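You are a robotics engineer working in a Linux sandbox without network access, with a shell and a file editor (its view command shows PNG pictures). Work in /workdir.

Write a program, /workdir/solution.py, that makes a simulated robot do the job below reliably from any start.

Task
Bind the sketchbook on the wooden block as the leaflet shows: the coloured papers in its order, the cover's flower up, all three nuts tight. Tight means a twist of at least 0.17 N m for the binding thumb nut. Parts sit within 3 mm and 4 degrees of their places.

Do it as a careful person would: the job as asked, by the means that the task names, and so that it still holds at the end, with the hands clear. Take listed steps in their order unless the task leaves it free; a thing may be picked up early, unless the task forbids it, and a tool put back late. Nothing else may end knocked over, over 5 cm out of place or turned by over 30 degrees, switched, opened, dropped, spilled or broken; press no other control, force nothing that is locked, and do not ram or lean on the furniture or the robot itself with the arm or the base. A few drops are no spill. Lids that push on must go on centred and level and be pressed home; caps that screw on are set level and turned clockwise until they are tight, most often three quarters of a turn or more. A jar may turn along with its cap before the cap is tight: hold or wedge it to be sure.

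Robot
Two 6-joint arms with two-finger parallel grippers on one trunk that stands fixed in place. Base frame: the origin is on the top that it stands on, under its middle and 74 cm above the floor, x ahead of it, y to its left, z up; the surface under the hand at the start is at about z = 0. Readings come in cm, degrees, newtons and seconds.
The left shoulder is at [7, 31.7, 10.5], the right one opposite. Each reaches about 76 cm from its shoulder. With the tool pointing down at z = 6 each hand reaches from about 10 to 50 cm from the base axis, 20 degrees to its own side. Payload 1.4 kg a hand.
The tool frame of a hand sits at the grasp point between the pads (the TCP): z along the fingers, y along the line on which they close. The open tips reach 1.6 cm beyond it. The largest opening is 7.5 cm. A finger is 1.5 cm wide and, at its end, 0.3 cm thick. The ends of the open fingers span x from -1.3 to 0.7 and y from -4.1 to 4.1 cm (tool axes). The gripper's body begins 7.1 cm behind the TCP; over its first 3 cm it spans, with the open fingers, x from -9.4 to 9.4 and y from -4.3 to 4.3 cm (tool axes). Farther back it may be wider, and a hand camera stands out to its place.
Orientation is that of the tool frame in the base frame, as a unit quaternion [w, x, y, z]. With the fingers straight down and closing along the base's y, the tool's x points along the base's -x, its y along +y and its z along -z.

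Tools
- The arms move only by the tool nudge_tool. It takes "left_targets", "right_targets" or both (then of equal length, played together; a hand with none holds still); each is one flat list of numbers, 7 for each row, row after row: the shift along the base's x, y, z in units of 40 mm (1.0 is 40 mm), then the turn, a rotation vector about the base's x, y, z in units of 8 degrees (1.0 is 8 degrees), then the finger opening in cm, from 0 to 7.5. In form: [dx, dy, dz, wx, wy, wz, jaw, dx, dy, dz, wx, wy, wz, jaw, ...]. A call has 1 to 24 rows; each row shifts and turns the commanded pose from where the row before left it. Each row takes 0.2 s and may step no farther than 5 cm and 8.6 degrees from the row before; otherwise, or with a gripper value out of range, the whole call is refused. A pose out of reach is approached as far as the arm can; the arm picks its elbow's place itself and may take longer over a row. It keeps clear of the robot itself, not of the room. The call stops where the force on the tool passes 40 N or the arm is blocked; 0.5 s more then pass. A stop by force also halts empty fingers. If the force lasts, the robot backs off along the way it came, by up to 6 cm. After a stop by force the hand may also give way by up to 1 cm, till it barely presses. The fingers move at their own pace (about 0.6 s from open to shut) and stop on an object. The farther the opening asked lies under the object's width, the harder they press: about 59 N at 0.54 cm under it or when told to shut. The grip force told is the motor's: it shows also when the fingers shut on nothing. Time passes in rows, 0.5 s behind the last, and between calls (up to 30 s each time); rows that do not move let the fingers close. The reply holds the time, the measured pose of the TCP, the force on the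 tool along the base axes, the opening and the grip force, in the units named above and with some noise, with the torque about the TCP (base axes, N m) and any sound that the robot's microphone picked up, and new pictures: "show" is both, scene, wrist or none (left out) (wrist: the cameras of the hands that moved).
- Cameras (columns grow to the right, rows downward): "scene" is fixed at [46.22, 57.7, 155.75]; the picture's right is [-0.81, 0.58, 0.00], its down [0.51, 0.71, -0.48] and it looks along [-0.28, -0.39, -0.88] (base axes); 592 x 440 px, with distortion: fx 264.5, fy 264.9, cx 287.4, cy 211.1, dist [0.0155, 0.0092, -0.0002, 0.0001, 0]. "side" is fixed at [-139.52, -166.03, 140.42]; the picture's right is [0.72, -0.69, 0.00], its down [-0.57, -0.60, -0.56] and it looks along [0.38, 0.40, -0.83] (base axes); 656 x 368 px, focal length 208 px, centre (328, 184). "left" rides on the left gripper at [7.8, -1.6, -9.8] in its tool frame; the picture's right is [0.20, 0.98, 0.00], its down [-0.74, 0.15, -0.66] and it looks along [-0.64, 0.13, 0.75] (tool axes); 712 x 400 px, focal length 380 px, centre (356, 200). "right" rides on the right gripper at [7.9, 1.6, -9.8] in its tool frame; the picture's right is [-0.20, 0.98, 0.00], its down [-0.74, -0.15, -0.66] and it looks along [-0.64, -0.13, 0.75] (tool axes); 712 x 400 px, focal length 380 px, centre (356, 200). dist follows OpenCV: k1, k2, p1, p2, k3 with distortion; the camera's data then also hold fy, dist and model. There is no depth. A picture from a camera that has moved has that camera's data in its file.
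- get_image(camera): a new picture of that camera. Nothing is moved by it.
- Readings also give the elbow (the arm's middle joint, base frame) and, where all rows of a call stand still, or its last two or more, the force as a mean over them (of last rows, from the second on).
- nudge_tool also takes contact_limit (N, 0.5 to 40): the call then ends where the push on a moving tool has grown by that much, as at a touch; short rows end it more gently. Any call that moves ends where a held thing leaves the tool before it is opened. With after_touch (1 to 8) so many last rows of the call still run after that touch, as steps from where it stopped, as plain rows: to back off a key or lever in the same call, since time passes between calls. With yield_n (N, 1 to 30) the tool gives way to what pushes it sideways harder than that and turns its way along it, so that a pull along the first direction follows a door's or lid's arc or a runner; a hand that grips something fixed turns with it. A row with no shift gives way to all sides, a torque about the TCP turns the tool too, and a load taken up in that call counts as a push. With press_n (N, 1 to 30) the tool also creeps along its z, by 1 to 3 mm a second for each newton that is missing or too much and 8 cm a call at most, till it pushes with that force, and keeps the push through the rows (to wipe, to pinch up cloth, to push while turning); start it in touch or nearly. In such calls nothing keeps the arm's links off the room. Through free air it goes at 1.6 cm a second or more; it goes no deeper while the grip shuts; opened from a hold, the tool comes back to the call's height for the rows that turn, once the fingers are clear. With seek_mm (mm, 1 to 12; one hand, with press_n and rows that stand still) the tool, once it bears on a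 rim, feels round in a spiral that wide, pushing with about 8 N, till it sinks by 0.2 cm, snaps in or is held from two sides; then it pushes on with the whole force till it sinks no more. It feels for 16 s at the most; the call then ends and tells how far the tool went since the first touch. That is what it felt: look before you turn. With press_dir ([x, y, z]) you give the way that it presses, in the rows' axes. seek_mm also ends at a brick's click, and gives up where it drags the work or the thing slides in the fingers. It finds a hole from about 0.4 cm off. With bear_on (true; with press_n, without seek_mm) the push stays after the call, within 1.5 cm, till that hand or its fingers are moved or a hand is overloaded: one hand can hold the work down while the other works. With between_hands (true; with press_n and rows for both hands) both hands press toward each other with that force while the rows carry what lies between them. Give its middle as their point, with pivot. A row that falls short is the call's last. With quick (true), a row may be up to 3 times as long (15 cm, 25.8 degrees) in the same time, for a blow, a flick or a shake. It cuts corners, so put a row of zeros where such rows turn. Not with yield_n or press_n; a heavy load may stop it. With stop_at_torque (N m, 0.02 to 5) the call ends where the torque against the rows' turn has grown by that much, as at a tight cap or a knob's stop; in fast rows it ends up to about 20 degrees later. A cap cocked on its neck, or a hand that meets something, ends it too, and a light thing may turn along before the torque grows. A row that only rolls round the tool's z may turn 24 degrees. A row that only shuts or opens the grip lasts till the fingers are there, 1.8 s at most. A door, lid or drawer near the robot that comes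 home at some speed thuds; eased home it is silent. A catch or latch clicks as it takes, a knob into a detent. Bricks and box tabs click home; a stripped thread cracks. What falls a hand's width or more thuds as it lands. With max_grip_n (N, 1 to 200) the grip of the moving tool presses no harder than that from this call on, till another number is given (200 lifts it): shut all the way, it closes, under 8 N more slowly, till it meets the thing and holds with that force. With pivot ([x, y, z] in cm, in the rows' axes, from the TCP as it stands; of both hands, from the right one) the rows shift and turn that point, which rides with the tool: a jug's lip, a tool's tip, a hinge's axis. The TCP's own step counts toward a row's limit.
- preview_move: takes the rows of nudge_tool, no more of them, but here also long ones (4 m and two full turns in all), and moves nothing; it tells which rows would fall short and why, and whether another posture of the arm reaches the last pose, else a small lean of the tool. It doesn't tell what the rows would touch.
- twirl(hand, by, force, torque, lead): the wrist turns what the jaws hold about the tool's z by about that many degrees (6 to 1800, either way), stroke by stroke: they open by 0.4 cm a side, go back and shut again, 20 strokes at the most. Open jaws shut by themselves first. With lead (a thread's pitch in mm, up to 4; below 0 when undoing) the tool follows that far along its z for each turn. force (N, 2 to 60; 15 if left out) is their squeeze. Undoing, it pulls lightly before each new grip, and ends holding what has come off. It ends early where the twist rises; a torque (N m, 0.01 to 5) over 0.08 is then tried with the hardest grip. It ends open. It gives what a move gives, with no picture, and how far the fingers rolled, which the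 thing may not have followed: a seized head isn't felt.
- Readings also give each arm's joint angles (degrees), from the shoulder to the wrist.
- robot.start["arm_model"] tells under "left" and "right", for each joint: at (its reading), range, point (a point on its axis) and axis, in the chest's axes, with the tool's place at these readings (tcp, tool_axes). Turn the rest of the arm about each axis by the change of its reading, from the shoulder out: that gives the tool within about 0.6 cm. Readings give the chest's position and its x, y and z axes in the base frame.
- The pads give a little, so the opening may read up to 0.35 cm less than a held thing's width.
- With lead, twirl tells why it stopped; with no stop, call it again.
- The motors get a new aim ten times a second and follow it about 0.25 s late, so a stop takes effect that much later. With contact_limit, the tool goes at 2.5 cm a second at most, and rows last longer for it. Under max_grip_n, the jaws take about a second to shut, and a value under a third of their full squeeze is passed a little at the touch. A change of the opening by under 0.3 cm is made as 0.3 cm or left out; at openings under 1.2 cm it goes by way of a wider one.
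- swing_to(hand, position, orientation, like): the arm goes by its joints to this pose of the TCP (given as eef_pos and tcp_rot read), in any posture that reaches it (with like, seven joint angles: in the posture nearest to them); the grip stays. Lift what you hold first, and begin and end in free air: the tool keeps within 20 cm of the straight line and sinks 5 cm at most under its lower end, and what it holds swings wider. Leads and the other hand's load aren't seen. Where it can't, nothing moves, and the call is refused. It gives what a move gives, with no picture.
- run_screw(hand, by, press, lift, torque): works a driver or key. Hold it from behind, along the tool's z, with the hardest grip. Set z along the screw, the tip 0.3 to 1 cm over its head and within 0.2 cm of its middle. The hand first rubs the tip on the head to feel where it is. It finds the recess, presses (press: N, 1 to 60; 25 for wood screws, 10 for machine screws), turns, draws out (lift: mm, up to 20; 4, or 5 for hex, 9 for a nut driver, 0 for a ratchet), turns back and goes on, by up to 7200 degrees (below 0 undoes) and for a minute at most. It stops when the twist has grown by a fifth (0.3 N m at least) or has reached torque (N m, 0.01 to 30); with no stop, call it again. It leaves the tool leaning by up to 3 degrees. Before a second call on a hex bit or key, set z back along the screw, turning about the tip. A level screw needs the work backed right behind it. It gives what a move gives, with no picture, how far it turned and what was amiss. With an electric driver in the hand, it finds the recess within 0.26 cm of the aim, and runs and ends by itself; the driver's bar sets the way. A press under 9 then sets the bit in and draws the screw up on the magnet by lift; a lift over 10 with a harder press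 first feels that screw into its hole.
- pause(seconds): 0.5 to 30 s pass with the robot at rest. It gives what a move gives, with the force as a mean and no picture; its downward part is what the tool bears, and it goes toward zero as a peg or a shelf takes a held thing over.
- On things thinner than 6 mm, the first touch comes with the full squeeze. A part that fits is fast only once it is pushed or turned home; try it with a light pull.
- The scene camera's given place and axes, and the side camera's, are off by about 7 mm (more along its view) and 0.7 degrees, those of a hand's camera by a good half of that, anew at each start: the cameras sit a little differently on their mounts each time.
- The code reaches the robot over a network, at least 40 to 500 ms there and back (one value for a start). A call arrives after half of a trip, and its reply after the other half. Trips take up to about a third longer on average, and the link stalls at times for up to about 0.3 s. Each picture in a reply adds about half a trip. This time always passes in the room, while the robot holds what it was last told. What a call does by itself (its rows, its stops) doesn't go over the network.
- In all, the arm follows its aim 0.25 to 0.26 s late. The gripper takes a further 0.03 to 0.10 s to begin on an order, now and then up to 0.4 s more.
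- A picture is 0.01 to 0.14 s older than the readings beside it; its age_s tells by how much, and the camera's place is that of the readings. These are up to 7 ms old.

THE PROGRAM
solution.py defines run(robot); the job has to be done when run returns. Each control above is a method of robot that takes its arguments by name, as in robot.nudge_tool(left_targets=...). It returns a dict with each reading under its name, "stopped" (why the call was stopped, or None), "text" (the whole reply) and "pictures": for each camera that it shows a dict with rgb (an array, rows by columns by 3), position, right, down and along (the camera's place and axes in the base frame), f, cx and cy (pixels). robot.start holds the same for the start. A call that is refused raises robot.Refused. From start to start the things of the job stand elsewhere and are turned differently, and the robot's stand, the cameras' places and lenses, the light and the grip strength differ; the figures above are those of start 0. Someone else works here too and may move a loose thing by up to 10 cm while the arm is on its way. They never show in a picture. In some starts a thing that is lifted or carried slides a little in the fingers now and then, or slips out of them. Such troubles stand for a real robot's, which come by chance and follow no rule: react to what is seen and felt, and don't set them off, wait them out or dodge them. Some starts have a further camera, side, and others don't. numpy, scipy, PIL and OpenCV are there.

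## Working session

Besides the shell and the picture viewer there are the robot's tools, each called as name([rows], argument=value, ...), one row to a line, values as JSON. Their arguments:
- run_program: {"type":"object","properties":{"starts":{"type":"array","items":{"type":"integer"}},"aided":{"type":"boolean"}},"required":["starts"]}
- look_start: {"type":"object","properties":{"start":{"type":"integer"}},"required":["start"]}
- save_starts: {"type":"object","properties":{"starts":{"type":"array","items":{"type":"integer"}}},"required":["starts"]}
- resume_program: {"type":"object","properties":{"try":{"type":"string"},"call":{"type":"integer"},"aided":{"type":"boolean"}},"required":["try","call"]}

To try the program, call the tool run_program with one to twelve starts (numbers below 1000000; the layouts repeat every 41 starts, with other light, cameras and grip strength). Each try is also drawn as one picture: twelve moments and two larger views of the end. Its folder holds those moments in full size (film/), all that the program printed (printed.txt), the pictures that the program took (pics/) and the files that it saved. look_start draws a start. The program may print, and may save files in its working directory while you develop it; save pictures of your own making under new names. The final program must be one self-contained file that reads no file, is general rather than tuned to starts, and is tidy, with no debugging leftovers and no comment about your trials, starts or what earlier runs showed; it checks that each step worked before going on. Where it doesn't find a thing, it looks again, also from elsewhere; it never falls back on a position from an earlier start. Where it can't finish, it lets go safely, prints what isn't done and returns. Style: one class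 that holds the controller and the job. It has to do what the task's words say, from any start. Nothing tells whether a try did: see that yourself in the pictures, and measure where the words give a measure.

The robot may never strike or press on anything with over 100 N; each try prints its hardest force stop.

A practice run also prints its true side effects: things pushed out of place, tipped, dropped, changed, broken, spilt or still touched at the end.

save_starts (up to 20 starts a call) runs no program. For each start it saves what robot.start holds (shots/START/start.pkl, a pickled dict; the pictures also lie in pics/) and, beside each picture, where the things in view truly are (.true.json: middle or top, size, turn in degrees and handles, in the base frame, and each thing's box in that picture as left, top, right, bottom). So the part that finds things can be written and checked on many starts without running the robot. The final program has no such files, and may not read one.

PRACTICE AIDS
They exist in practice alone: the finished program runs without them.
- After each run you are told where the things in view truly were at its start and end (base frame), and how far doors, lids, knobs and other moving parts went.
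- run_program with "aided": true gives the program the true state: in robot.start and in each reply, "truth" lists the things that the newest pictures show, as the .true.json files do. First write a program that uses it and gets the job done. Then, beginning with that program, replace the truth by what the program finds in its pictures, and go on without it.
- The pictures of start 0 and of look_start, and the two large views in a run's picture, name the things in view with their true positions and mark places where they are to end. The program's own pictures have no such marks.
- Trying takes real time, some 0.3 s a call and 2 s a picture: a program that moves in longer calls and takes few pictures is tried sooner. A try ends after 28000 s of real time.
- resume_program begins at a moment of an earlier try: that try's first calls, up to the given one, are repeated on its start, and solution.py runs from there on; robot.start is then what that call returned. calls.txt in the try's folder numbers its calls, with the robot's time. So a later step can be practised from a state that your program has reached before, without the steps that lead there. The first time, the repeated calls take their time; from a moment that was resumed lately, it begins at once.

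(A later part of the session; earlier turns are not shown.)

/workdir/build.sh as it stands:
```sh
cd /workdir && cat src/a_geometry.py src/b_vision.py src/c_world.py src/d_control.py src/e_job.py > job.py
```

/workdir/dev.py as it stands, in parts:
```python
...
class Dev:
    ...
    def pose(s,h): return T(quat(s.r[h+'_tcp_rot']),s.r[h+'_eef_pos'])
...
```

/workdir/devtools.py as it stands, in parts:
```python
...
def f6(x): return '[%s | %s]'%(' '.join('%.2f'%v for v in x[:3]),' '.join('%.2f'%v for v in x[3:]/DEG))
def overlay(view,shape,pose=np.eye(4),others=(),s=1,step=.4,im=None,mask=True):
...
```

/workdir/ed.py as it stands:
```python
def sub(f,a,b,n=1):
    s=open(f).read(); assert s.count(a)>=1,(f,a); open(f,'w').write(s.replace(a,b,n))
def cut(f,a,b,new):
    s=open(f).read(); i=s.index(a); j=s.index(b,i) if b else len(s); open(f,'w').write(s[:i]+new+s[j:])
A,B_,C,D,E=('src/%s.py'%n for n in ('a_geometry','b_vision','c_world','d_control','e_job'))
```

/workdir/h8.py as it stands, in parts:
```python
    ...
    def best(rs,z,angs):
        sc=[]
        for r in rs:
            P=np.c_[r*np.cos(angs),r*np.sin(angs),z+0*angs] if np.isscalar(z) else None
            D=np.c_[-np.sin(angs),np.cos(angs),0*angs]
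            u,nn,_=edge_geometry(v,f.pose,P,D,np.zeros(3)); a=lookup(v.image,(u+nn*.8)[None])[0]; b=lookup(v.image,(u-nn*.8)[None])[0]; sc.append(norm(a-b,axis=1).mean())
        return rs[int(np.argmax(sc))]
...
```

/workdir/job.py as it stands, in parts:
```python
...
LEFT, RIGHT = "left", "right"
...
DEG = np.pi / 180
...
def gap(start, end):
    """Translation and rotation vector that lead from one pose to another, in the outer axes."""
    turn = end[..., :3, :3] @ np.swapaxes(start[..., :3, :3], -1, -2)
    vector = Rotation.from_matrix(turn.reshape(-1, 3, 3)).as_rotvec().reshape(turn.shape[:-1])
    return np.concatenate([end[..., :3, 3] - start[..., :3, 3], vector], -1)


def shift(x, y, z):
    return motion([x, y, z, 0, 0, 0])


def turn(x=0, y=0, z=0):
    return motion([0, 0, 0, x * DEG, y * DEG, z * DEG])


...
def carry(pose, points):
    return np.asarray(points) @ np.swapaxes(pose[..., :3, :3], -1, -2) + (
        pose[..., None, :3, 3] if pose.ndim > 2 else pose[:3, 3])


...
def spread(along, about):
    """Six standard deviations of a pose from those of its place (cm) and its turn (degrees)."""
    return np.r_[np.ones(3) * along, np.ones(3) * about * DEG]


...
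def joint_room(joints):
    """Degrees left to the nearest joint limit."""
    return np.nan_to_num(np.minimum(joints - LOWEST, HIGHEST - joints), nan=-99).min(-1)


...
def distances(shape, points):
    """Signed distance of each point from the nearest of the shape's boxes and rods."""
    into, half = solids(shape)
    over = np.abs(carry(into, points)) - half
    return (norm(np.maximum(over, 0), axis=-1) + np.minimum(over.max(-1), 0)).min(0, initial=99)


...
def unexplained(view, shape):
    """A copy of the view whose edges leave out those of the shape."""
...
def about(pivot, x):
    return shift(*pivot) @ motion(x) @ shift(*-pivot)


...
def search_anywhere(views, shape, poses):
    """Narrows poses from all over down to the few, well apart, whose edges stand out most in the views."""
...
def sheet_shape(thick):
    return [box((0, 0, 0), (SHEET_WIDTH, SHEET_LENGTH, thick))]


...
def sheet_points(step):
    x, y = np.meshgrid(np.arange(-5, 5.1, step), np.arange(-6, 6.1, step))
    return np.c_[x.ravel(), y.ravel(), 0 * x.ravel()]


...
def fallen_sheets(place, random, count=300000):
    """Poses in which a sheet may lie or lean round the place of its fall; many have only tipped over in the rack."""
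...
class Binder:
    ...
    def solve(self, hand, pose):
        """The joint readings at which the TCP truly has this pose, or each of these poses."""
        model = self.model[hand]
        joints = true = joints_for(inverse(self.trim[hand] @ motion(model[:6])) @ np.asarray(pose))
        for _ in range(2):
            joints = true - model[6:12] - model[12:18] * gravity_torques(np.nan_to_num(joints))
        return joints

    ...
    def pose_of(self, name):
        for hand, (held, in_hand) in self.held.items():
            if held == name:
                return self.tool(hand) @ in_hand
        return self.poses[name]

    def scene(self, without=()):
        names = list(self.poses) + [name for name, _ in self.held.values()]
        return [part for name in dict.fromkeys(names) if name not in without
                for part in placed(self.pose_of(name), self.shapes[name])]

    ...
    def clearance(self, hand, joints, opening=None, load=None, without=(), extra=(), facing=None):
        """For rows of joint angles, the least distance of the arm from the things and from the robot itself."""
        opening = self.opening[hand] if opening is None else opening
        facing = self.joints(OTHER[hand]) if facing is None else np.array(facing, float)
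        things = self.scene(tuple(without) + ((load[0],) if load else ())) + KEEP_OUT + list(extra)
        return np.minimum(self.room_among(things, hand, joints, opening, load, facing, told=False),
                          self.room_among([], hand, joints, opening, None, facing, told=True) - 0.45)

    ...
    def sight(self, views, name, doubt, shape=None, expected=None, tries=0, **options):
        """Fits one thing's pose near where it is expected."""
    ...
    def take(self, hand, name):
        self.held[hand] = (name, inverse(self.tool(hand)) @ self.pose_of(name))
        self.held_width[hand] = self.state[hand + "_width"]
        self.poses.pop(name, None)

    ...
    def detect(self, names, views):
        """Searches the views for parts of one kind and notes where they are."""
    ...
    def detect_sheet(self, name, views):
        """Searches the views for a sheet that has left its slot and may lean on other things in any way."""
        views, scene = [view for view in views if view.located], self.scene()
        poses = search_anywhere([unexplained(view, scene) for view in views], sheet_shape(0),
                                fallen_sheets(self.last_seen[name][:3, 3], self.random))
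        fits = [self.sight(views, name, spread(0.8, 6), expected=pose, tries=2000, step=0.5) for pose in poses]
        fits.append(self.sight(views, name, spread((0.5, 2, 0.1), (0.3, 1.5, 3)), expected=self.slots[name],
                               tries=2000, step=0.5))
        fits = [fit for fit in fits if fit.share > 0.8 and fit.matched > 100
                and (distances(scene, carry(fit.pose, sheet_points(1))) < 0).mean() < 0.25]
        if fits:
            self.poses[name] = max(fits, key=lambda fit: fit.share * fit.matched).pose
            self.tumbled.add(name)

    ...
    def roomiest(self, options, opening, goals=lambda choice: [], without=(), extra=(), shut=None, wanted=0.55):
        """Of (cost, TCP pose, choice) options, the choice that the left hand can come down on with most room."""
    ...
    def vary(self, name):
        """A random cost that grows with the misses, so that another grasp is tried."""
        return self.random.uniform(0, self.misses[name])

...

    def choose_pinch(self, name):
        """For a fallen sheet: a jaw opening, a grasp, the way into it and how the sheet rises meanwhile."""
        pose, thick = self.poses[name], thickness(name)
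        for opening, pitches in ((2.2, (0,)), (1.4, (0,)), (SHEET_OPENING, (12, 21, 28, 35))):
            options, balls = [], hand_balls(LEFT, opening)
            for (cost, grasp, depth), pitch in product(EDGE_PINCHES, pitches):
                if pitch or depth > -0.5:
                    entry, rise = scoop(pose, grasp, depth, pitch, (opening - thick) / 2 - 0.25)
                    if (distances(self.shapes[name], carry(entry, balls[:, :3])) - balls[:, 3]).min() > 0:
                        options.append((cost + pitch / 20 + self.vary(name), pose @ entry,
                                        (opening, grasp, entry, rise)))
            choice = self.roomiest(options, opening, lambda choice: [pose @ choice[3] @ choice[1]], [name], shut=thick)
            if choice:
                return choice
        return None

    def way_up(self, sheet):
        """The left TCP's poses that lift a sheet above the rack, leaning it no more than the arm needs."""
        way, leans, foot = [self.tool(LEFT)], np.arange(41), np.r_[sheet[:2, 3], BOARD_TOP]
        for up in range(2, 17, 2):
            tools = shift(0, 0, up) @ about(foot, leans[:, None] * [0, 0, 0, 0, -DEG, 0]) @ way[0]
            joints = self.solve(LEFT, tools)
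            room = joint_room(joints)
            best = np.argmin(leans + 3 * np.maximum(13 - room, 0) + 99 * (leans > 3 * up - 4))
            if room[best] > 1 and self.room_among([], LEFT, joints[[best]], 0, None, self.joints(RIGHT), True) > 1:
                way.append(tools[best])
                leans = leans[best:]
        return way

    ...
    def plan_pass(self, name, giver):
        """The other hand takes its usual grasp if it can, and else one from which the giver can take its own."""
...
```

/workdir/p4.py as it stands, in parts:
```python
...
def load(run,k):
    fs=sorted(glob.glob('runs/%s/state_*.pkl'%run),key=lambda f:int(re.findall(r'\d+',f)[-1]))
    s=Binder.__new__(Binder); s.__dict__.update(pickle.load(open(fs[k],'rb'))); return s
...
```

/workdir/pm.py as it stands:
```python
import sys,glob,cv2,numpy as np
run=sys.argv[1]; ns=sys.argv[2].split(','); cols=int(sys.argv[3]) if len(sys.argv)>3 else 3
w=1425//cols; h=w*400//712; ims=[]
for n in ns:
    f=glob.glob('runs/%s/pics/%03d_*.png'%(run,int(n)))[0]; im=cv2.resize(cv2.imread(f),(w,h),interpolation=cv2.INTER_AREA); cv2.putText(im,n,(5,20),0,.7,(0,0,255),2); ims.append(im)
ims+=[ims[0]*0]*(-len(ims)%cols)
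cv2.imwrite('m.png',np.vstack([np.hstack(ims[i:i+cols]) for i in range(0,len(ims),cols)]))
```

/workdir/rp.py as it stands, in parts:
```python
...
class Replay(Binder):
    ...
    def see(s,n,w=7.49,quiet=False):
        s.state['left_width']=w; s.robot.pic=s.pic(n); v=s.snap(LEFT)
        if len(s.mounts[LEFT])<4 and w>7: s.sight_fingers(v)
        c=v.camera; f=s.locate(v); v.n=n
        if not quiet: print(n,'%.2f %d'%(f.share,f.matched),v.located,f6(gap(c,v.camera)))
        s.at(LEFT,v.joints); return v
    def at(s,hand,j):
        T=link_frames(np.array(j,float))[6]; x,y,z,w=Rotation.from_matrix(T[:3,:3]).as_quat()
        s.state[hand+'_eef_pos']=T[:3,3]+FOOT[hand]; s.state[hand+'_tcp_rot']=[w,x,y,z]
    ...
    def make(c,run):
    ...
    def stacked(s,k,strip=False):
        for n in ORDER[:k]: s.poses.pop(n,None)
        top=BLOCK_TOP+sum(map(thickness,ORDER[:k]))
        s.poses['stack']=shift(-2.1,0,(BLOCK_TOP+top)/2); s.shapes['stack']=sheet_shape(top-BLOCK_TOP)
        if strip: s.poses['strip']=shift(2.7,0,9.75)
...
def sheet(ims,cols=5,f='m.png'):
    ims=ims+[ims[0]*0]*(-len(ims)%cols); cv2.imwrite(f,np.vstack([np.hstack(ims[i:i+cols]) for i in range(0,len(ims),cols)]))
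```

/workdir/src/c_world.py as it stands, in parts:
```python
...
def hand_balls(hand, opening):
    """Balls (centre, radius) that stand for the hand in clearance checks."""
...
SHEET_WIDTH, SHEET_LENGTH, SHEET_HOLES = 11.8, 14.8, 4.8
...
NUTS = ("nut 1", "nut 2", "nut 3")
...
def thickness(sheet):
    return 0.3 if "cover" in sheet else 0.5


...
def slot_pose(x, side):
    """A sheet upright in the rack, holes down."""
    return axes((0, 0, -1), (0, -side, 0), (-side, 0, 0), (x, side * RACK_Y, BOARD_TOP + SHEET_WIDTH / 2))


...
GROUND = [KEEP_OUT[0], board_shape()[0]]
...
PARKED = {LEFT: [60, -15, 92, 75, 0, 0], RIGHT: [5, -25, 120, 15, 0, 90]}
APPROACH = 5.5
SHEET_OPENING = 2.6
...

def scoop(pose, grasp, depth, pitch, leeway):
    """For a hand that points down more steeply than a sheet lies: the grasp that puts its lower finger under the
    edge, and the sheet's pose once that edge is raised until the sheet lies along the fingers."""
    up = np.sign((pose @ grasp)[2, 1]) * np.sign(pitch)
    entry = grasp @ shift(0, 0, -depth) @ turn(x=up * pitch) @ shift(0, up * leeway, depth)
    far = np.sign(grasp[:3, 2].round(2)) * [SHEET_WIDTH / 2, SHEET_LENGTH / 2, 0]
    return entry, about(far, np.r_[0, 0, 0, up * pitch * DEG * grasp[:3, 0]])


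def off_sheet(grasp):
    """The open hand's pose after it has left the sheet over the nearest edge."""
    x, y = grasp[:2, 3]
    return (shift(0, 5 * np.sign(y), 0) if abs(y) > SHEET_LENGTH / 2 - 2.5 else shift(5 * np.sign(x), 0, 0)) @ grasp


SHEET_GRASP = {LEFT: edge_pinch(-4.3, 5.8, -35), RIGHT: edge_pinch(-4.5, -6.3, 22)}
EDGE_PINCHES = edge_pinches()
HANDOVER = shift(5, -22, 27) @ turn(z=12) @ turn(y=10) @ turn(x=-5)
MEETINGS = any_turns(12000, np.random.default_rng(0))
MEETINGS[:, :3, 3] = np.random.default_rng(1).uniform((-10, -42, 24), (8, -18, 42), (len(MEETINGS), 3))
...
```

```bash
cd /workdir && python3 pm.py 035_start147 399,401,405,409,412,415 2; sed -n 330,369p runs/035_start147/calls.txt | tr '\n' ';'
```

```text
330 414.9 s get_image;331 416.3 s nudge_tool;332 418.1 s nudge_tool;333 419.9 s nudge_tool;334 429.4 s nudge_tool;335 429.4 s get_image;336 431.0 s nudge_tool;337 433.8 s nudge_tool;338 433.9 s get_image;339 435.9 s nudge_tool;340 436.6 s nudge_tool;341 437.8 s nudge_tool;342 445.3 s nudge_tool;343 446.5 s nudge_tool;344 447.9 s nudge_tool;345 451.1 s nudge_tool;346 451.2 s get_image;347 452.9 s nudge_tool;348 453.0 s get_image;349 458.7 s nudge_tool;350 461.5 s nudge_tool;351 461.5 s get_image;352 467.2 s nudge_tool;353 470.0 s nudge_tool;354 470.0 s get_image;355 483.1 s preview_move;356 483.3 s preview_move;357 484.2 s nudge_tool;358 485.4 s nudge_tool;359 485.5 s get_image;360 487.3 s nudge_tool;361 487.4 s get_image;362 489.1 s nudge_tool;363 489.2 s get_image;364 494.9 s nudge_tool;365 497.4 s nudge_tool;366 497.5 s get_image;367 511.4 s nudge_tool;368 516.8 s nudge_tool;369 520.0 s nudge_tool;
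```

View /workdir/m.png

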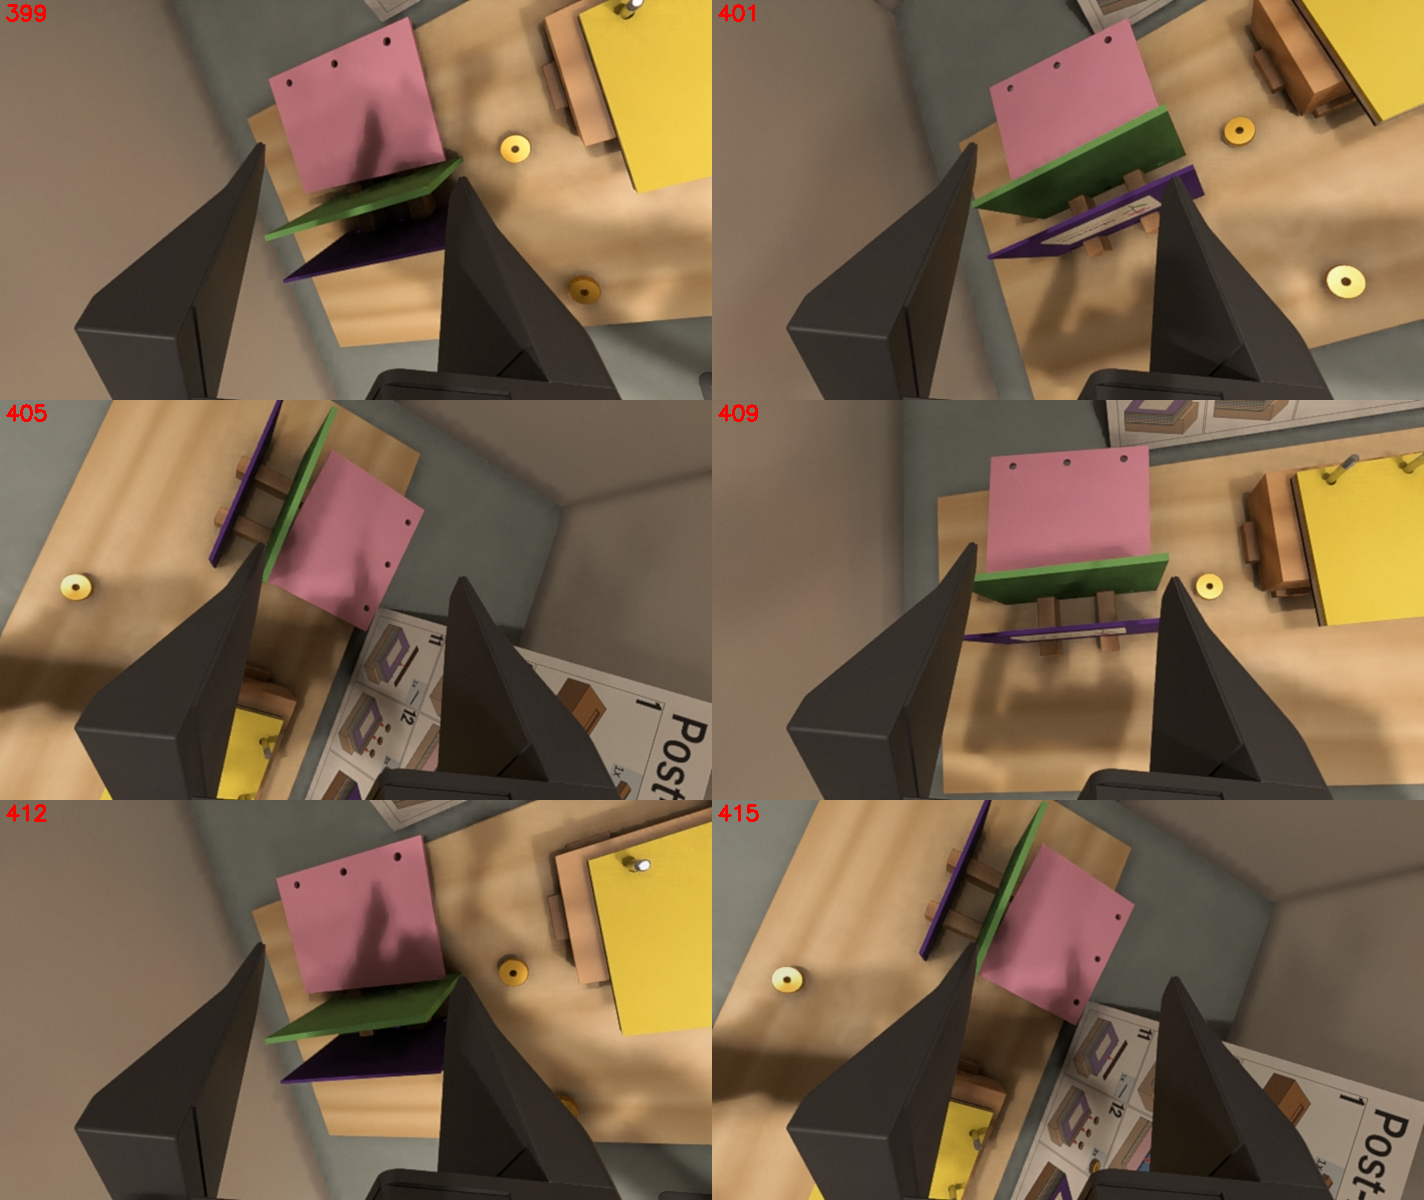

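```bash
cd /workdir && cat > r1.py <<'E'
from rp import *
s=Replay.make('035_start147'); s.stacked(3)
print({k:v[:3,3].round(1) for k,v in s.poses.items()})
E
python3 r1.py; sed -n 1,142p src/a_geometry.py
```

```text
{'board': array([0., 0., 0.]), 'block': array([0., 0., 0.]), 'strip': array([-15.5, -27. ,   2.2]), 'pink paper': array([  4.8, -25.5,   6.8]), 'blue paper': array([-3.2, 25.5,  6.8]), 'green paper': array([ 0.8, 25.5,  6.8]), 'brown paper': array([ 4.8, 25.5,  6.8]), 'front cover': array([-7.2, 25.5,  6.8]), 'nut 1': array([-3.7, 13.6,  1.5]), 'nut 2': array([-10.9,   5.6,   1.5]), 'bar': array([2.7, 0. , 5.9]), 'stack': array([-2.1,  0. ,  6.6])}
"""Binds the sketchbook: post bar, covers and papers, spine strip, three thumb nuts.

Lengths are in cm and angles in degrees unless they belong to a rotation vector.
The work frame lies on the table under the middle of the block, x away from the robot.
"""
import re
from collections import Counter
from contextlib import suppress
from functools import partial
from itertools import compress, product
from types import SimpleNamespace

import cv2
import numpy as np
from scipy.optimize import least_squares, linear_sum_assignment
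from scipy.spatial.distance import cdist
from scipy.spatial.transform import Rotation

LEFT, RIGHT = "left", "right"
OTHER = {LEFT: RIGHT, RIGHT: LEFT}
DEG = np.pi / 180


# Rigid motions, as 4 x 4 matrices or stacks of them.

def motion(x):
    """The pose of a translation and a rotation vector."""
    x = np.asarray(x, float)
    pose = np.zeros(x.shape[:-1] + (4, 4))
    turn = Rotation.from_rotvec(x[..., 3:].reshape(-1, 3)).as_matrix()
    pose[..., :3, :3] = turn.reshape(x.shape[:-1] + (3, 3))
    pose[..., :3, 3] = x[..., :3]
    pose[..., 3, 3] = 1
    return pose


def gap(start, end):
    """Translation and rotation vector that lead from one pose to another, in the outer axes."""
    turn = end[..., :3, :3] @ np.swapaxes(start[..., :3, :3], -1, -2)
    vector = Rotation.from_matrix(turn.reshape(-1, 3, 3)).as_rotvec().reshape(turn.shape[:-1])
    return np.concatenate([end[..., :3, 3] - start[..., :3, 3], vector], -1)


def shift(x, y, z):
    return motion([x, y, z, 0, 0, 0])


def turn(x=0, y=0, z=0):
    return motion([0, 0, 0, x * DEG, y * DEG, z * DEG])


def axes(x, y, z, origin=(0, 0, 0)):
    pose = shift(*origin)
    pose[:3, :3] = Rotation.from_matrix(np.array([x, y, z], float).T).as_matrix()
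    return pose


def carry(pose, points):
    return np.asarray(points) @ np.swapaxes(pose[..., :3, :3], -1, -2) + (
        pose[..., None, :3, 3] if pose.ndim > 2 else pose[:3, 3])


def any_turns(count, random):
    return motion(np.c_[np.zeros((count, 3)), Rotation.from_quat(random.normal(size=(count, 4))).as_rotvec()])


def spread(along, about):
    """Six standard deviations of a pose from those of its place (cm) and its turn (degrees)."""
    return np.r_[np.ones(3) * along, np.ones(3) * about * DEG]


def close(one, other, along, about):
    """Whether two poses agree within about so many cm and degrees."""
    return norm(gap(one, other) / spread(along, about)) < 1


def heading(pose):
    return np.arctan2(pose[1, 0] - pose[0, 1], pose[0, 0] + pose[1, 1]) / DEG


inverse = np.linalg.inv
norm = np.linalg.norm
DOWN = turn(y=180)


# The arms. Joints: yaw, shoulder, elbow, wrist pitch, wrist swing, roll.

FOOT = {LEFT: (6.02, 30, 10.5), RIGHT: (6.02, -30, 10.5)}
JOINT_PLACES = np.array([[0, 0, 0], [2, 0, 0], [0, 0, 26.4], [-6, 0, 24.5], [0, 0, 7.4], [0, 0, 0]])
JOINT_AXES = np.array([[0, 0, 1], [0, 1, 0], [0, 1, 0], [0, 1, 0], [-1, 0, 0], [0, 0, 1]])
FLANGE = shift(4.41, 0, 16.63)
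LOWEST = np.array([-140, -88, 2, -88, -88, -118])
HIGHEST = np.array([140, 118, 175, 88, 88, 118])
LINK_MASSES = np.array([0, 1.5, 1.0, 0.47, 0.4, 0.7])
LINK_CENTRES = np.array([[0, 0, 0], [0, 0, 13.2], [-3, 0, 12.2], [0, 0, 3.7], [0, 0, 1], [1.5, 0, 7]])
MOUNT = {LEFT: motion(np.r_[7.87, -1.64, -9.79, np.array([-34.36, -28.0, 74.74]) * DEG]),
         RIGHT: motion(np.r_[7.84, 1.64, -9.81, np.array([-29.46, -36.25, 96.8]) * DEG])}


def link_frames(joints):
    """The frames of the six links and of the TCP, from the arm's foot."""
    turns = np.asarray(joints, float)[..., None] * DEG * JOINT_AXES
    steps = motion(np.concatenate([np.broadcast_to(JOINT_PLACES, turns.shape), turns], -1))
    frames = [steps[..., 0, :, :]]
    for k in range(1, 6):
        frames.append(frames[-1] @ steps[..., k, :, :])
    return np.stack(frames + [frames[-1] @ FLANGE], -3)


def gravity_torques(joints):
    frames = link_frames(joints)[..., :6, :, :]
    origins = frames[..., :3, 3]
    centres = origins + (frames[..., :3, :3] @ LINK_CENTRES[..., None])[..., 0]
    beyond = np.triu(np.ones((6, 6))) * LINK_MASSES
    levers = beyond @ centres - beyond.sum(1)[:, None] * origins
    hinges = (frames[..., :3, :3] @ JOINT_AXES[..., None])[..., 0]
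    return (np.cross(levers, [0, 0, -0.0981]) * hinges).sum(-1)


def joints_for(pose):
    """The joint angles for TCP poses given from the arm's foot; NaN beyond its reach."""
    x, y, z = np.moveaxis((pose @ inverse(FLANGE))[..., :3, 3], -1, 0)
    yaw = np.arctan2(y, x)
    in_plane = np.moveaxis(motion(yaw[..., None] * [0, 0, 0, 0, 0, -1]) @ pose, (-2, -1), (0, 1))
    swing = np.arcsin(np.clip(in_plane[1, 2], -1, 1))
    pitch = (np.arctan2(in_plane[0, 2], in_plane[2, 2]) + 30 * DEG) % (2 * np.pi) - 30 * DEG
    roll = np.arctan2(in_plane[1, 0], in_plane[1, 1])
    out = np.hypot(x, y) - JOINT_PLACES[1, 0] - JOINT_PLACES[4, 2] * np.sin(pitch)
    up = z - JOINT_PLACES[4, 2] * np.cos(pitch)
    upper, fore = norm(JOINT_PLACES[2]), norm(JOINT_PLACES[3])
    cosine = (out ** 2 + up ** 2 - upper ** 2 - fore ** 2) / (2 * upper * fore)
    bend = np.arccos(np.where(np.abs(cosine) < 1, cosine, np.nan))
    shoulder = np.arctan2(out, up) - np.arctan2(fore * np.sin(bend), upper + fore * cosine)
    elbow = bend + np.arctan2(-JOINT_PLACES[3, 0], JOINT_PLACES[3, 2])
    return np.stack([yaw, shoulder, elbow, pitch - shoulder - elbow, swing, roll], -1) / DEG


def joint_room(joints):
    """Degrees left to the nearest joint limit."""
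    return np.nan_to_num(np.minimum(joints - LOWEST, HIGHEST - joints), nan=-99).min(-1)
```

```bash
cd /workdir && cat > r1.py <<'E'
from rp import *
s=Replay.make('035_start147'); s.stacked(3)
s.poses['green paper']=slot_pose(-3.2,1); s.poses['blue paper']=slot_pose(0.8,-1); s.poses['brown paper']=slot_pose(4.8,-1)
s.slots['pink paper']=slot_pose(0.8,1); s.last_seen['pink paper']=shift(0,0,4)@slot_pose(.8,1); del s.poses['pink paper']
s.poses['nut 1']=shift(-1,14,1.5)
V=[s.see(n) for n in (399,401,405,409)]
for n in NUTS: s.poses.pop(n,None)
s.detect(NUTS,V)
s.detect_sheet('pink paper',V)
print({k:v[:3,3].round(1) for k,v in s.poses.items()}); print(s.poses['pink paper'].round(2), s.model[LEFT][:6])
pickle.dump({k:v for k,v in vars(s).items() if k!='robot'},open('r1.pkl','wb'))
E
python3 r1.py
cat > r2.py <<'E'
from rp import *
s=Replay.make('035_start147'); s.__dict__.update(pickle.load(open('r1.pkl','rb'))); s.at(RIGHT,PARKED[RIGHT]); s.at(LEFT,PARKED[LEFT])
name='pink paper'; pose=s.poses[name]; thick=.5
from collections import Counter
for opening,pitch in [(2.2,0),(2.6,12),(2.6,21),(2.6,28),(2.6,35),(3.2,42),(3.6,50),(4,58)]:
    balls=hand_balls(LEFT,opening); c=Counter(); best=[]
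    for cost,grasp,depth in EDGE_PINCHES:
        entry,rise=scoop(pose,grasp,depth,pitch,(opening-thick)/2-.25)
        if (distances(s.shapes[name],carry(entry,balls[:,:3]))-balls[:,3]).min()<=0: c['self']+=1; continue
        tool=pose@entry
        j=s.solve(LEFT,[tool,tool@shift(0,0,-2.5),tool@shift(0,0,-APPROACH),pose@rise@grasp])
        r=joint_room(j)
        if r[:3].min()<2: c['reach']+=1; continue
        f=s.clearance(LEFT,j[:3],opening,without=[name])
        if f.min()<-.08: c['hit']+=1; best.append((round(f.min(),2),tool[:3,3].round(1),tool[:3,2].round(2))); continue
        if r[3]<2: c['reach2']+=1; continue
        f2=s.clearance(LEFT,j[3:],thick,without=[name])
        if f2.min()<0: c['hit2']+=1; continue
        c['ok']+=1
    print(opening,pitch,dict(c),sorted(best,key=lambda b:-b[0])[:2])
E
python3 r2.py
```

```text
399 0.55 484 False [0.02 0.12 0.04 | -0.14 -0.00 0.15]
401 0.61 451 True [0.12 -0.01 0.03 | 0.07 0.14 0.07]
405 0.60 432 False [-0.11 0.02 -0.01 | -0.06 -0.11 -0.07]
409 0.60 550 False [0.00 0.00 0.00 | -0.00 -0.00 0.00]
{'board': array([0., 0., 0.]), 'block': array([0., 0., 0.]), 'strip': array([-15.5, -27. ,   2.2]), 'blue paper': array([  0.8, -25.5,   6.8]), 'green paper': array([-3.2, 25.5,  6.8]), 'brown paper': array([  4.8, -25.5,   6.8]), 'front cover': array([-7.2, 25.5,  6.8]), 'bar': array([2.7, 0. , 5.9]), 'stack': array([-2.1,  0. ,  6.6]), 'nut 1': array([-17.1,  12. ,   1.5]), 'nut 2': array([-3.7, 13.5,  1.4]), 'pink paper': array([10.8, 37.6,  9.8])}
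[[-0.76  0.65  0.   10.79]
 [ 0.38  0.46 -0.8  37.57]
 [-0.52 -0.61 -0.59  9.82]
 [ 0.    0.    0.    1.  ]] [-29.76  -4.41  10.6   -0.    -0.02  -0.01]
2.2 0 {'reach': 1377, 'hit': 87, 'ok': 113, 'hit2': 3} [(np.float64(-0.11), array([ 5. , 35.7, 12.3]), array([ 0.82,  0.34, -0.46])), (np.float64(-0.12), array([10.2, 33.1, 15.9]), array([ 0.82,  0.34, -0.46]))]
2.6 12 {'reach': 1062, 'self': 264, 'hit2': 13, 'ok': 181, 'hit': 54, 'reach2': 6} [(np.float64(-0.08), array([ 4.8, 36.3, 12.4]), array([ 0.63,  0.28, -0.72])), (np.float64(-0.11), array([ 5.3, 35.7, 13.1]), array([ 0.98, -0.12, -0.19]))]
2.6 21 {'reach': 1008, 'self': 356, 'hit': 62, 'hit2': 78, 'reach2': 31, 'ok': 45} [(np.float64(-0.09), array([ 8.2, 33.8, 16.3]), array([ 0.93, -0.24, -0.27])), (np.float64(-0.11), array([ 3. , 36.4, 12.7]), array([ 0.88, -0.1 , -0.47]))]
2.6 28 {'reach': 1012, 'self': 408, 'hit': 74, 'reach2': 86} [(np.float64(-0.09), array([ 7.3, 34.4, 15.5]), array([ 0.83, -0.2 , -0.52])), (np.float64(-0.23), array([ 6.9, 34.4, 15.7]), array([ 0.83, -0.2 , -0.52]))]
2.6 35 {'self': 736, 'reach': 844} []
3.2 42 {'self': 736, 'reach': 844} []
3.6 50 {'self': 740, 'reach': 840} []
4 58 {'self': 1048, 'reach': 532} []
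```

```bash
cd /workdir && cat > r3.py <<'E'
from rp import *
s=Replay.make('035_start147'); s.stacked(3)
s.poses['green paper']=slot_pose(-3.2,1); s.poses['blue paper']=slot_pose(0.8,-1); s.poses['brown paper']=slot_pose(4.8,-1)
s.slots['pink paper']=slot_pose(0.8,1); s.last_seen['pink paper']=shift(0,0,4)@slot_pose(.8,1); del s.poses['pink paper']
V=[s.see(n) for n in (397,399,401,405,409,412)]
ims=[cv2.resize(overlay(v,s.scene(),np.eye(4),[],s=2,step=.3),(712,400),interpolation=cv2.INTER_AREA) for v in V]
sheet(ims,2)
E
python3 r3.py
```

```text
397 0.61 512 True [0.05 0.22 0.03 | -0.04 0.01 0.26]
399 0.58 513 False [-0.08 -0.09 0.01 | -0.05 -0.03 -0.09]
401 0.64 475 True [0.10 -0.02 0.03 | 0.06 0.12 0.07]
405 0.62 434 True [-0.17 0.09 -0.04 | 0.02 -0.12 0.04]
409 0.63 576 True [0.20 -0.07 0.01 | 0.00 0.03 -0.17]
412 0.61 520 True [0.02 0.02 0.03 | -0.02 -0.02 -0.02]
```

View /workdir/m.png

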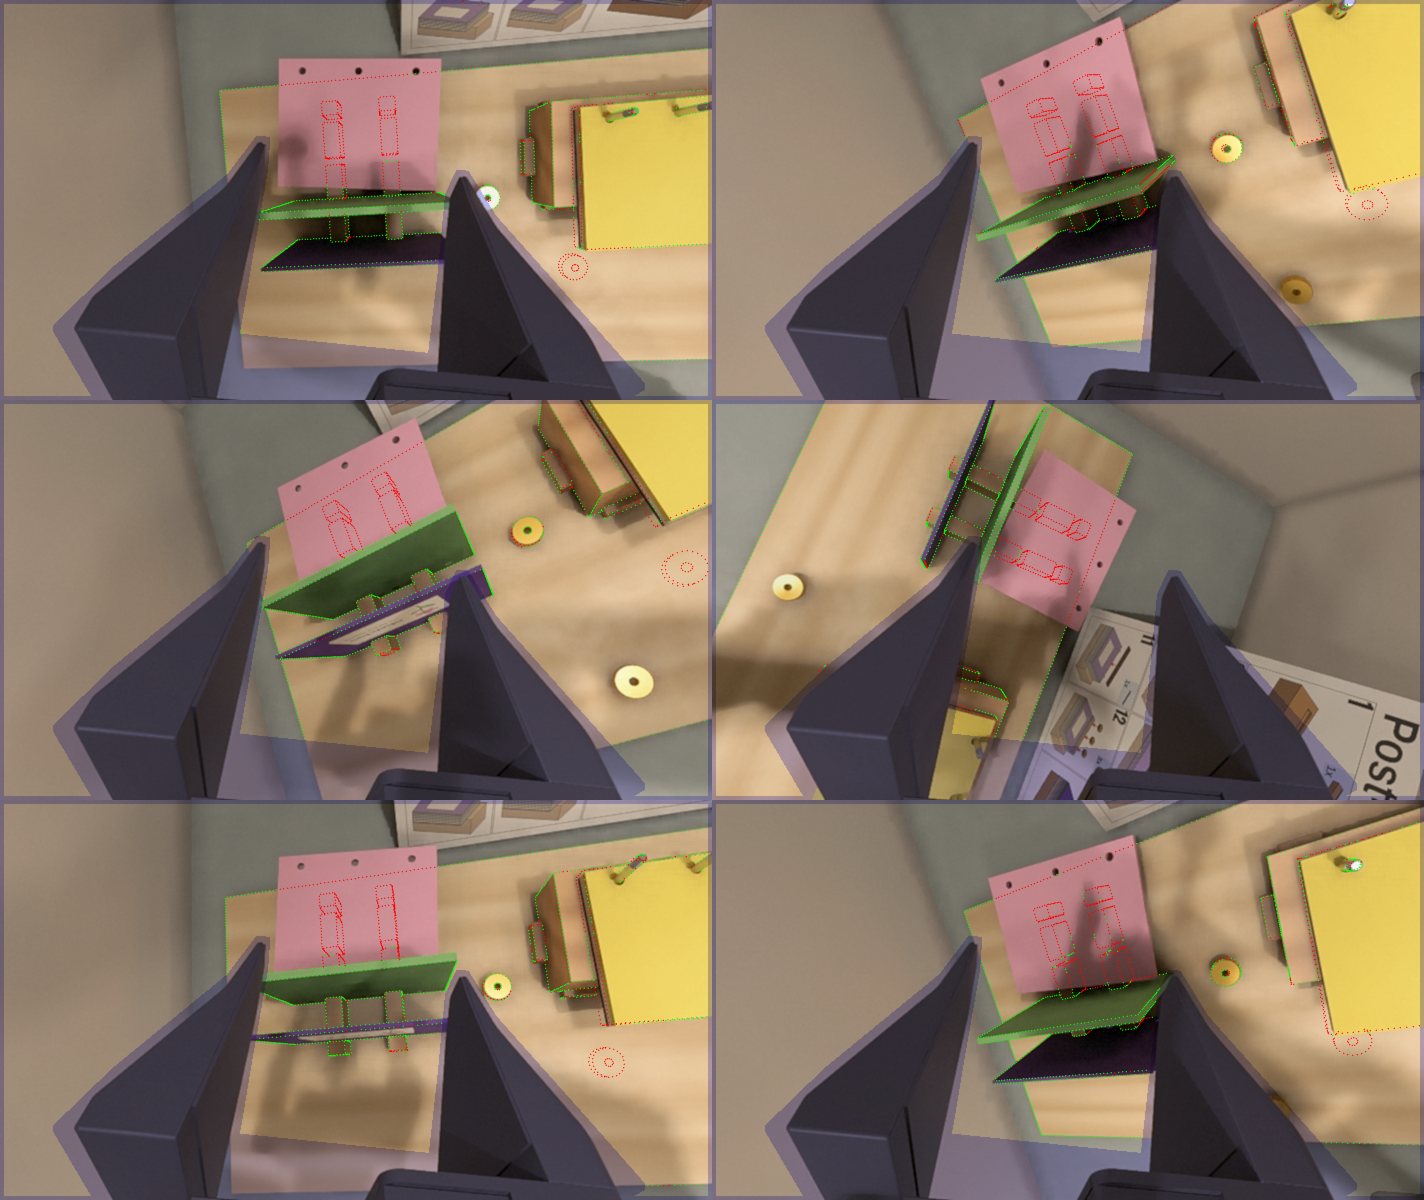

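```bash
cd /workdir && python3 - <<'E'
from ed import *
sub(E,"""        views, scene = [view for view in views if view.located], self.scene()
        poses = search_anywhere(""","""        scene = self.scene()
        poses = search_anywhere(""")
E
sh build.sh; python3 r1.py; python3 r2.py
```

```text
399 0.55 484 False [0.02 0.12 0.04 | -0.14 -0.00 0.15]
401 0.61 451 True [0.12 -0.01 0.03 | 0.07 0.14 0.07]
405 0.60 432 False [-0.11 0.02 -0.01 | -0.06 -0.11 -0.07]
409 0.60 550 False [0.00 0.00 0.00 | -0.00 -0.00 0.00]
{'board': array([0., 0., 0.]), 'block': array([0., 0., 0.]), 'strip': array([-15.5, -27. ,   2.2]), 'blue paper': array([  0.8, -25.5,   6.8]), 'green paper': array([-3.2, 25.5,  6.8]), 'brown paper': array([  4.8, -25.5,   6.8]), 'front cover': array([-7.2, 25.5,  6.8]), 'bar': array([2.7, 0. , 5.9]), 'stack': array([-2.1,  0. ,  6.6]), 'nut 1': array([-17.1,  12. ,   1.5]), 'nut 2': array([-3.7, 13.5,  1.4])}
2.2 0 {'reach': 1377, 'hit': 87, 'ok': 113, 'hit2': 3} [(np.float64(-0.11), array([ 5. , 35.7, 12.3]), array([ 0.82,  0.34, -0.46])), (np.float64(-0.12), array([10.2, 33.1, 15.9]), array([ 0.82,  0.34, -0.46]))]
2.6 12 {'reach': 1062, 'self': 264, 'hit2': 13, 'ok': 181, 'hit': 54, 'reach2': 6} [(np.float64(-0.08), array([ 4.8, 36.3, 12.4]), array([ 0.63,  0.28, -0.72])), (np.float64(-0.11), array([ 5.3, 35.7, 13.1]), array([ 0.98, -0.12, -0.19]))]
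2.6 21 {'reach': 1008, 'self': 356, 'hit': 62, 'hit2': 78, 'reach2': 31, 'ok': 45} [(np.float64(-0.09), array([ 8.2, 33.8, 16.3]), array([ 0.93, -0.24, -0.27])), (np.float64(-0.11), array([ 3. , 36.4, 12.7]), array([ 0.88, -0.1 , -0.47]))]
2.6 28 {'reach': 1012, 'self': 408, 'hit': 74, 'reach2': 86} [(np.float64(-0.09), array([ 7.3, 34.4, 15.5]), array([ 0.83, -0.2 , -0.52])), (np.float64(-0.23), array([ 6.9, 34.4, 15.7]), array([ 0.83, -0.2 , -0.52]))]
2.6 35 {'self': 736, 'reach': 844} []
3.2 42 {'self': 736, 'reach': 844} []
3.6 50 {'self': 740, 'reach': 840} []
4 58 {'self': 1048, 'reach': 532} []Traceback (most recent call last):
  File "/workdir/r1.py", line 10, in <module>
    print({k:v[:3,3].round(1) for k,v in s.poses.items()}); print(s.poses['pink paper'].round(2), s.model[LEFT][:6])
                                                                  ~~~~~~~^^^^^^^^^^^^^^
KeyError: 'pink paper'
```

```bash
cd /workdir && cat > r4.py <<'E'
from rp import *
import job
s=Replay.make('035_start147'); s.stacked(3)
s.poses['green paper']=slot_pose(-3.2,1); s.poses['blue paper']=slot_pose(0.8,-1); s.poses['brown paper']=slot_pose(4.8,-1)
s.slots['pink paper']=slot_pose(0.8,1); s.last_seen['pink paper']=shift(0,0,4)@slot_pose(.8,1); del s.poses['pink paper']
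name='pink paper'; s.poses['nut 2']=shift(-17.1,12,1.5)
V=[s.see(n,quiet=True) for n in (397,399,401,405)]
f=s.sight(V,name,spread(.8,4),expected=shift(4,25.6,4.2),tries=2000,step=.5); print(f.share,f.matched,f6(gap(np.eye(4),f.pose)))
print((distances(s.scene(), carry(f.pose, sheet_points(1))) < 0).mean())
scene=s.scene()
for seed in range(4):
    s.random=np.random.default_rng(seed); t=time.time()
    poses = search_anywhere([unexplained(view, scene) for view in V], sheet_shape(0),fallen_sheets(s.last_seen[name][:3, 3], s.random))
    fits=[s.sight(V, name, spread(0.8, 6), expected=pose, tries=2000, step=0.5) for pose in poses]
    print(seed,'%.0fs'%(time.time()-t),['%.2f/%d %s'%(g.share,g.matched,g.pose[:3,3].round(0)) for g in fits])
s.poses[name]=f.pose
pickle.dump({k:v for k,v in vars(s).items() if k!='robot'},open('r1.pkl','wb'))
E
python3 r4.py; python3 r2.py
```

```text
0.9586956521739131 441 [3.99 25.65 4.27 | -0.04 0.02 -5.10]
0.0
0 3s ['0.95/439 [ 4. 26.  4.]']
1 3s ['0.96/440 [ 4. 26.  4.]']
2 3s ['0.95/439 [ 4. 26.  4.]']
3 3s ['0.95/439 [ 4. 26.  4.]']
2.2 0 {'reach': 1563, 'hit': 17} [(np.float64(-1.13), array([-0.1, 31.6,  4.3]), array([ 0.99,  0.17, -0.  ])), (np.float64(-1.13), array([-1.6, 31.4,  4.3]), array([ 0.99,  0.17, -0.  ]))]
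2.6 12 {'reach': 1003, 'hit': 313, 'self': 264} [(np.float64(-1.06), array([-2.4, 20.9,  5.1]), array([ 0.96,  0.17, -0.21])), (np.float64(-1.13), array([-2.7, 22.6,  5.2]), array([ 0.96,  0.17, -0.21]))]
2.6 21 {'hit': 299, 'reach': 925, 'self': 356} [(np.float64(-1.03), array([-2.4, 19.3,  5.1]), array([ 0.72,  0.6 , -0.36])), (np.float64(-1.04), array([-1. , 19.5,  4.6]), array([ 0.92,  0.16, -0.36]))]
2.6 28 {'hit': 294, 'reach': 878, 'self': 408} [(np.float64(-0.68), array([-2.3, 19.3,  5.1]), array([ 0.8 ,  0.37, -0.47])), (np.float64(-0.82), array([ 1.9, 18.2,  5.3]), array([ 0.08,  0.88, -0.47]))]
2.6 35 {'self': 736, 'hit': 211, 'reach': 633} [(np.float64(-0.46), array([ 0.7, 18.8,  5. ]), array([ 0.28,  0.77, -0.57])), (np.float64(-0.57), array([ 6. , 18. ,  5.3]), array([ 0.47,  0.67, -0.57]))]
3.2 42 {'self': 736, 'hit': 171, 'reach': 633, 'ok': 40} [(np.float64(-0.14), array([ 4.8, 18.4,  5.5]), array([ 0.43,  0.61, -0.67])), (np.float64(-0.14), array([-0.1, 19.5,  4.8]), array([ 0.43,  0.61, -0.67]))]
3.6 50 {'self': 740, 'hit': 170, 'reach': 630, 'ok': 40} [(np.float64(-0.16), array([ 5. , 18.6,  5.6]), array([ 0.37,  0.53, -0.77])), (np.float64(-0.21), array([ 7.8, 18.4,  5.6]), array([ 0.37,  0.53, -0.77]))]
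4 58 {'self': 1048, 'hit': 106, 'reach': 399, 'ok': 27} [(np.float64(-0.09), array([ 6.4, 18.9,  5.6]), array([ 0.18,  0.5 , -0.85])), (np.float64(-0.17), array([ 3.4, 19.4,  5.2]), array([ 0.05,  0.53, -0.85]))]
```

```bash
cd /workdir && python3 - <<'E'
from ed import *
cut(C,"def scoop(pose, grasp, depth, pitch, leeway):","def off_sheet(grasp):",'''def scoop(pose, grasp, depth, pitch, leeway):
    """For a hand that points down more steeply than a sheet lies: the grasp that puts its lower finger under the
    edge, and the turn that lays the sheet along the fingers."""
    up = np.sign((pose @ grasp)[2, 1]) * np.sign(pitch)
    entry = grasp @ shift(0, 0, -depth) @ turn(x=up * pitch) @ shift(0, up * leeway, depth)
    return entry, np.r_[0, 0, 0, up * pitch * DEG * grasp[:3, 0]]


def raised(pose, grasp, swing, things):
    """How a sheet moves when the grasp's edge is raised: it swings on its far edge or on what bears it before that."""
    far = np.sign(grasp[:3, 2].round(2)) * [SHEET_WIDTH / 2, SHEET_LENGTH / 2, 0]
    for part in np.linspace(0.2, 1, 9):
        rise = about(part * far, swing)
        if distances(things, carry(pose @ rise, sheet_points(0.5) * [1.18, 1.23, 0])).min() > 0.1:
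            break
    return rise


''')
cut(E,"    def choose_pinch(self, name):","    def way_up(self, sheet):",'''    def choose_pinch(self, name):
        """For a fallen sheet: a jaw opening, a grasp, the way into it and how the sheet rises meanwhile."""
        pose, thick, things = self.poses[name], thickness(name), self.scene([name]) + GROUND
        for opening, pitches in ((2.2, (0,)), (1.4, (0,)), (SHEET_OPENING, (12, 21, 28)), (4, (35, 42, 50))):
            options, balls = [], hand_balls(LEFT, opening)
            for (cost, grasp, depth), pitch in product(EDGE_PINCHES, pitches):
                if pitch or depth > -0.5:
                    entry, swing = scoop(pose, grasp, depth, pitch, (opening - thick) / 2 - 0.25)
                    if (distances(self.shapes[name], carry(entry, balls[:, :3])) - balls[:, 3]).min() > 0:
                        options.append((cost + pitch / 20 + self.vary(name), pose @ entry,
                                        (grasp, entry, partial(raised, pose, grasp, swing, things))))
            choice = self.roomiest(options, opening, lambda choice: [pose @ choice[2]() @ choice[0]], [name], shut=thick)
            if choice:
                return opening, choice[0], choice[1], choice[2]()
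        return None

''')
E
cat ed.py; sh build.sh; cat > r5.py <<'E'
from rp import *
s=Replay.make('035_start147'); s.__dict__.update(pickle.load(open('r1.pkl','rb'))); s.at(RIGHT,PARKED[RIGHT]); s.at(LEFT,PARKED[LEFT])
name='pink paper'; t=time.time(); r=s.choose_pinch(name); print('%.1fs'%(time.time()-t))
o,g,e,rise=r; P=s.poses[name]
print(o,g[:3,3],(P@e)[:3,3],(P@e)[:3,2],(P@rise@g)[:3,3],f6(gap(np.eye(4),P@rise)))
j=s.solve(LEFT,[P@e@shift(0,0,-5.5),P@e,P@rise@g]); print(j.round(),s.clearance(LEFT,j,o,without=[name]))
s.at(LEFT,j[2]); s.poses[name]=P@rise; s.state['left_width']=.4; s.take(LEFT,name); way=s.way_up(s.pose_of(name)); print([w[:3,3].round(1) for w in way])
print(s.clearance(LEFT,s.solve(LEFT,way),.5,load=s.held[LEFT]))
s.at(LEFT,s.solve(LEFT,way[-1])); t=time.time(); p=s.plan_pass(name,LEFT); print(f6(gap(np.eye(4),p[0])),p[1][:3,3],time.time()-t)
E
python3 r5.py
```

```text
def sub(f,a,b,n=1):
    s=open(f).read(); assert s.count(a)>=1,(f,a); open(f,'w').write(s.replace(a,b,n))
def cut(f,a,b,new):
    s=open(f).read(); i=s.index(a); j=s.index(b,i) if b else len(s); open(f,'w').write(s[:i]+new+s[j:])
A,B_,C,D,E=('src/%s.py'%n for n in ('a_geometry','b_vision','c_world','d_control','e_job'))
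11.7s
4 [-1.38 -6.1   0.  ] [ 2.14 20.36  4.52] [ 0.07  0.74 -0.67] [ 2.3  22.2  10.83] [4.08 26.59 6.75 | -42.01 1.89 -4.87]
[[ 13.  18. 107.  35.  43.  24.]
 [ 19.  23. 110.  22.  41.  32.]
 [ 22.  19. 100.  33.  40.  35.]] [1.18 0.71 2.88]
[array([ 2.3, 22.2, 10.8]), array([ 2.3, 22.2, 12.8]), array([ 2.3, 22.2, 14.8]), array([ 2.3, 22.2, 16.8]), array([ 2.3, 22.2, 18.8]), array([ 2.3, 22.2, 20.8]), array([ 2.3, 22.2, 22.8]), array([ 2.3, 22.2, 24.8]), array([ 2.3, 22.2, 26.8])]
[0.36 0.5  0.66 0.92 1.06 1.28 1.67 3.2  5.05]
[5.08 -27.75 31.38 | -25.66 4.77 -143.78] [4.77 4.6  0.  ] 0.8884837627410889
```

```bash
cd /workdir && python3 -c "import mujoco" 2>&1 | tail -1; python3 -c "import pybullet" 2>&1 | tail -1; grep -H "slipped" runs/*/printed.txt | sed 's/runs.//; s/.printed.txt:Trouble://' | awk -F_ '{print $2}' | sort -u | sort -k3 | head -70
```

```text
ModuleNotFoundError: No module named 'pybullet'
start120 the back cover slipped out of the left hand.
start142 the back cover slipped out of the left hand.
start94 the back cover slipped out of the left hand.
start97 the back cover slipped out of the left hand.
start111 the bar slipped out of the left hand.
start115 the bar slipped out of the left hand.
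start139 the bar slipped out of the left hand.
start149 the bar slipped out of the left hand.
start82 the bar slipped out of the left hand.
start111 the blue paper slipped out of the left hand.
start92 the blue paper slipped out of the left hand.
start100 the brown paper slipped out of the left hand.
start111 the brown paper slipped out of the left hand.
start84 the front cover slipped out of the left hand.
start102 the nut 1 slipped out of the left hand.
start114 the nut 1 slipped out of the left hand.
start119 the nut 1 slipped out of the left hand.
start134 the nut 1 slipped out of the left hand.
start149 the nut 1 slipped out of the left hand.
start115 the nut 2 slipped out of the left hand.
start139 the nut 2 slipped out of the left hand.
start121 the nut 3 slipped out of the left hand.
start146 the nut 3 slipped out of the left hand.
start147 the pink paper slipped out of the left hand.
start103 the strip slipped out of the left hand.
start123 the strip slipped out of the left hand.
start149 the strip slipped out of the left hand.
```

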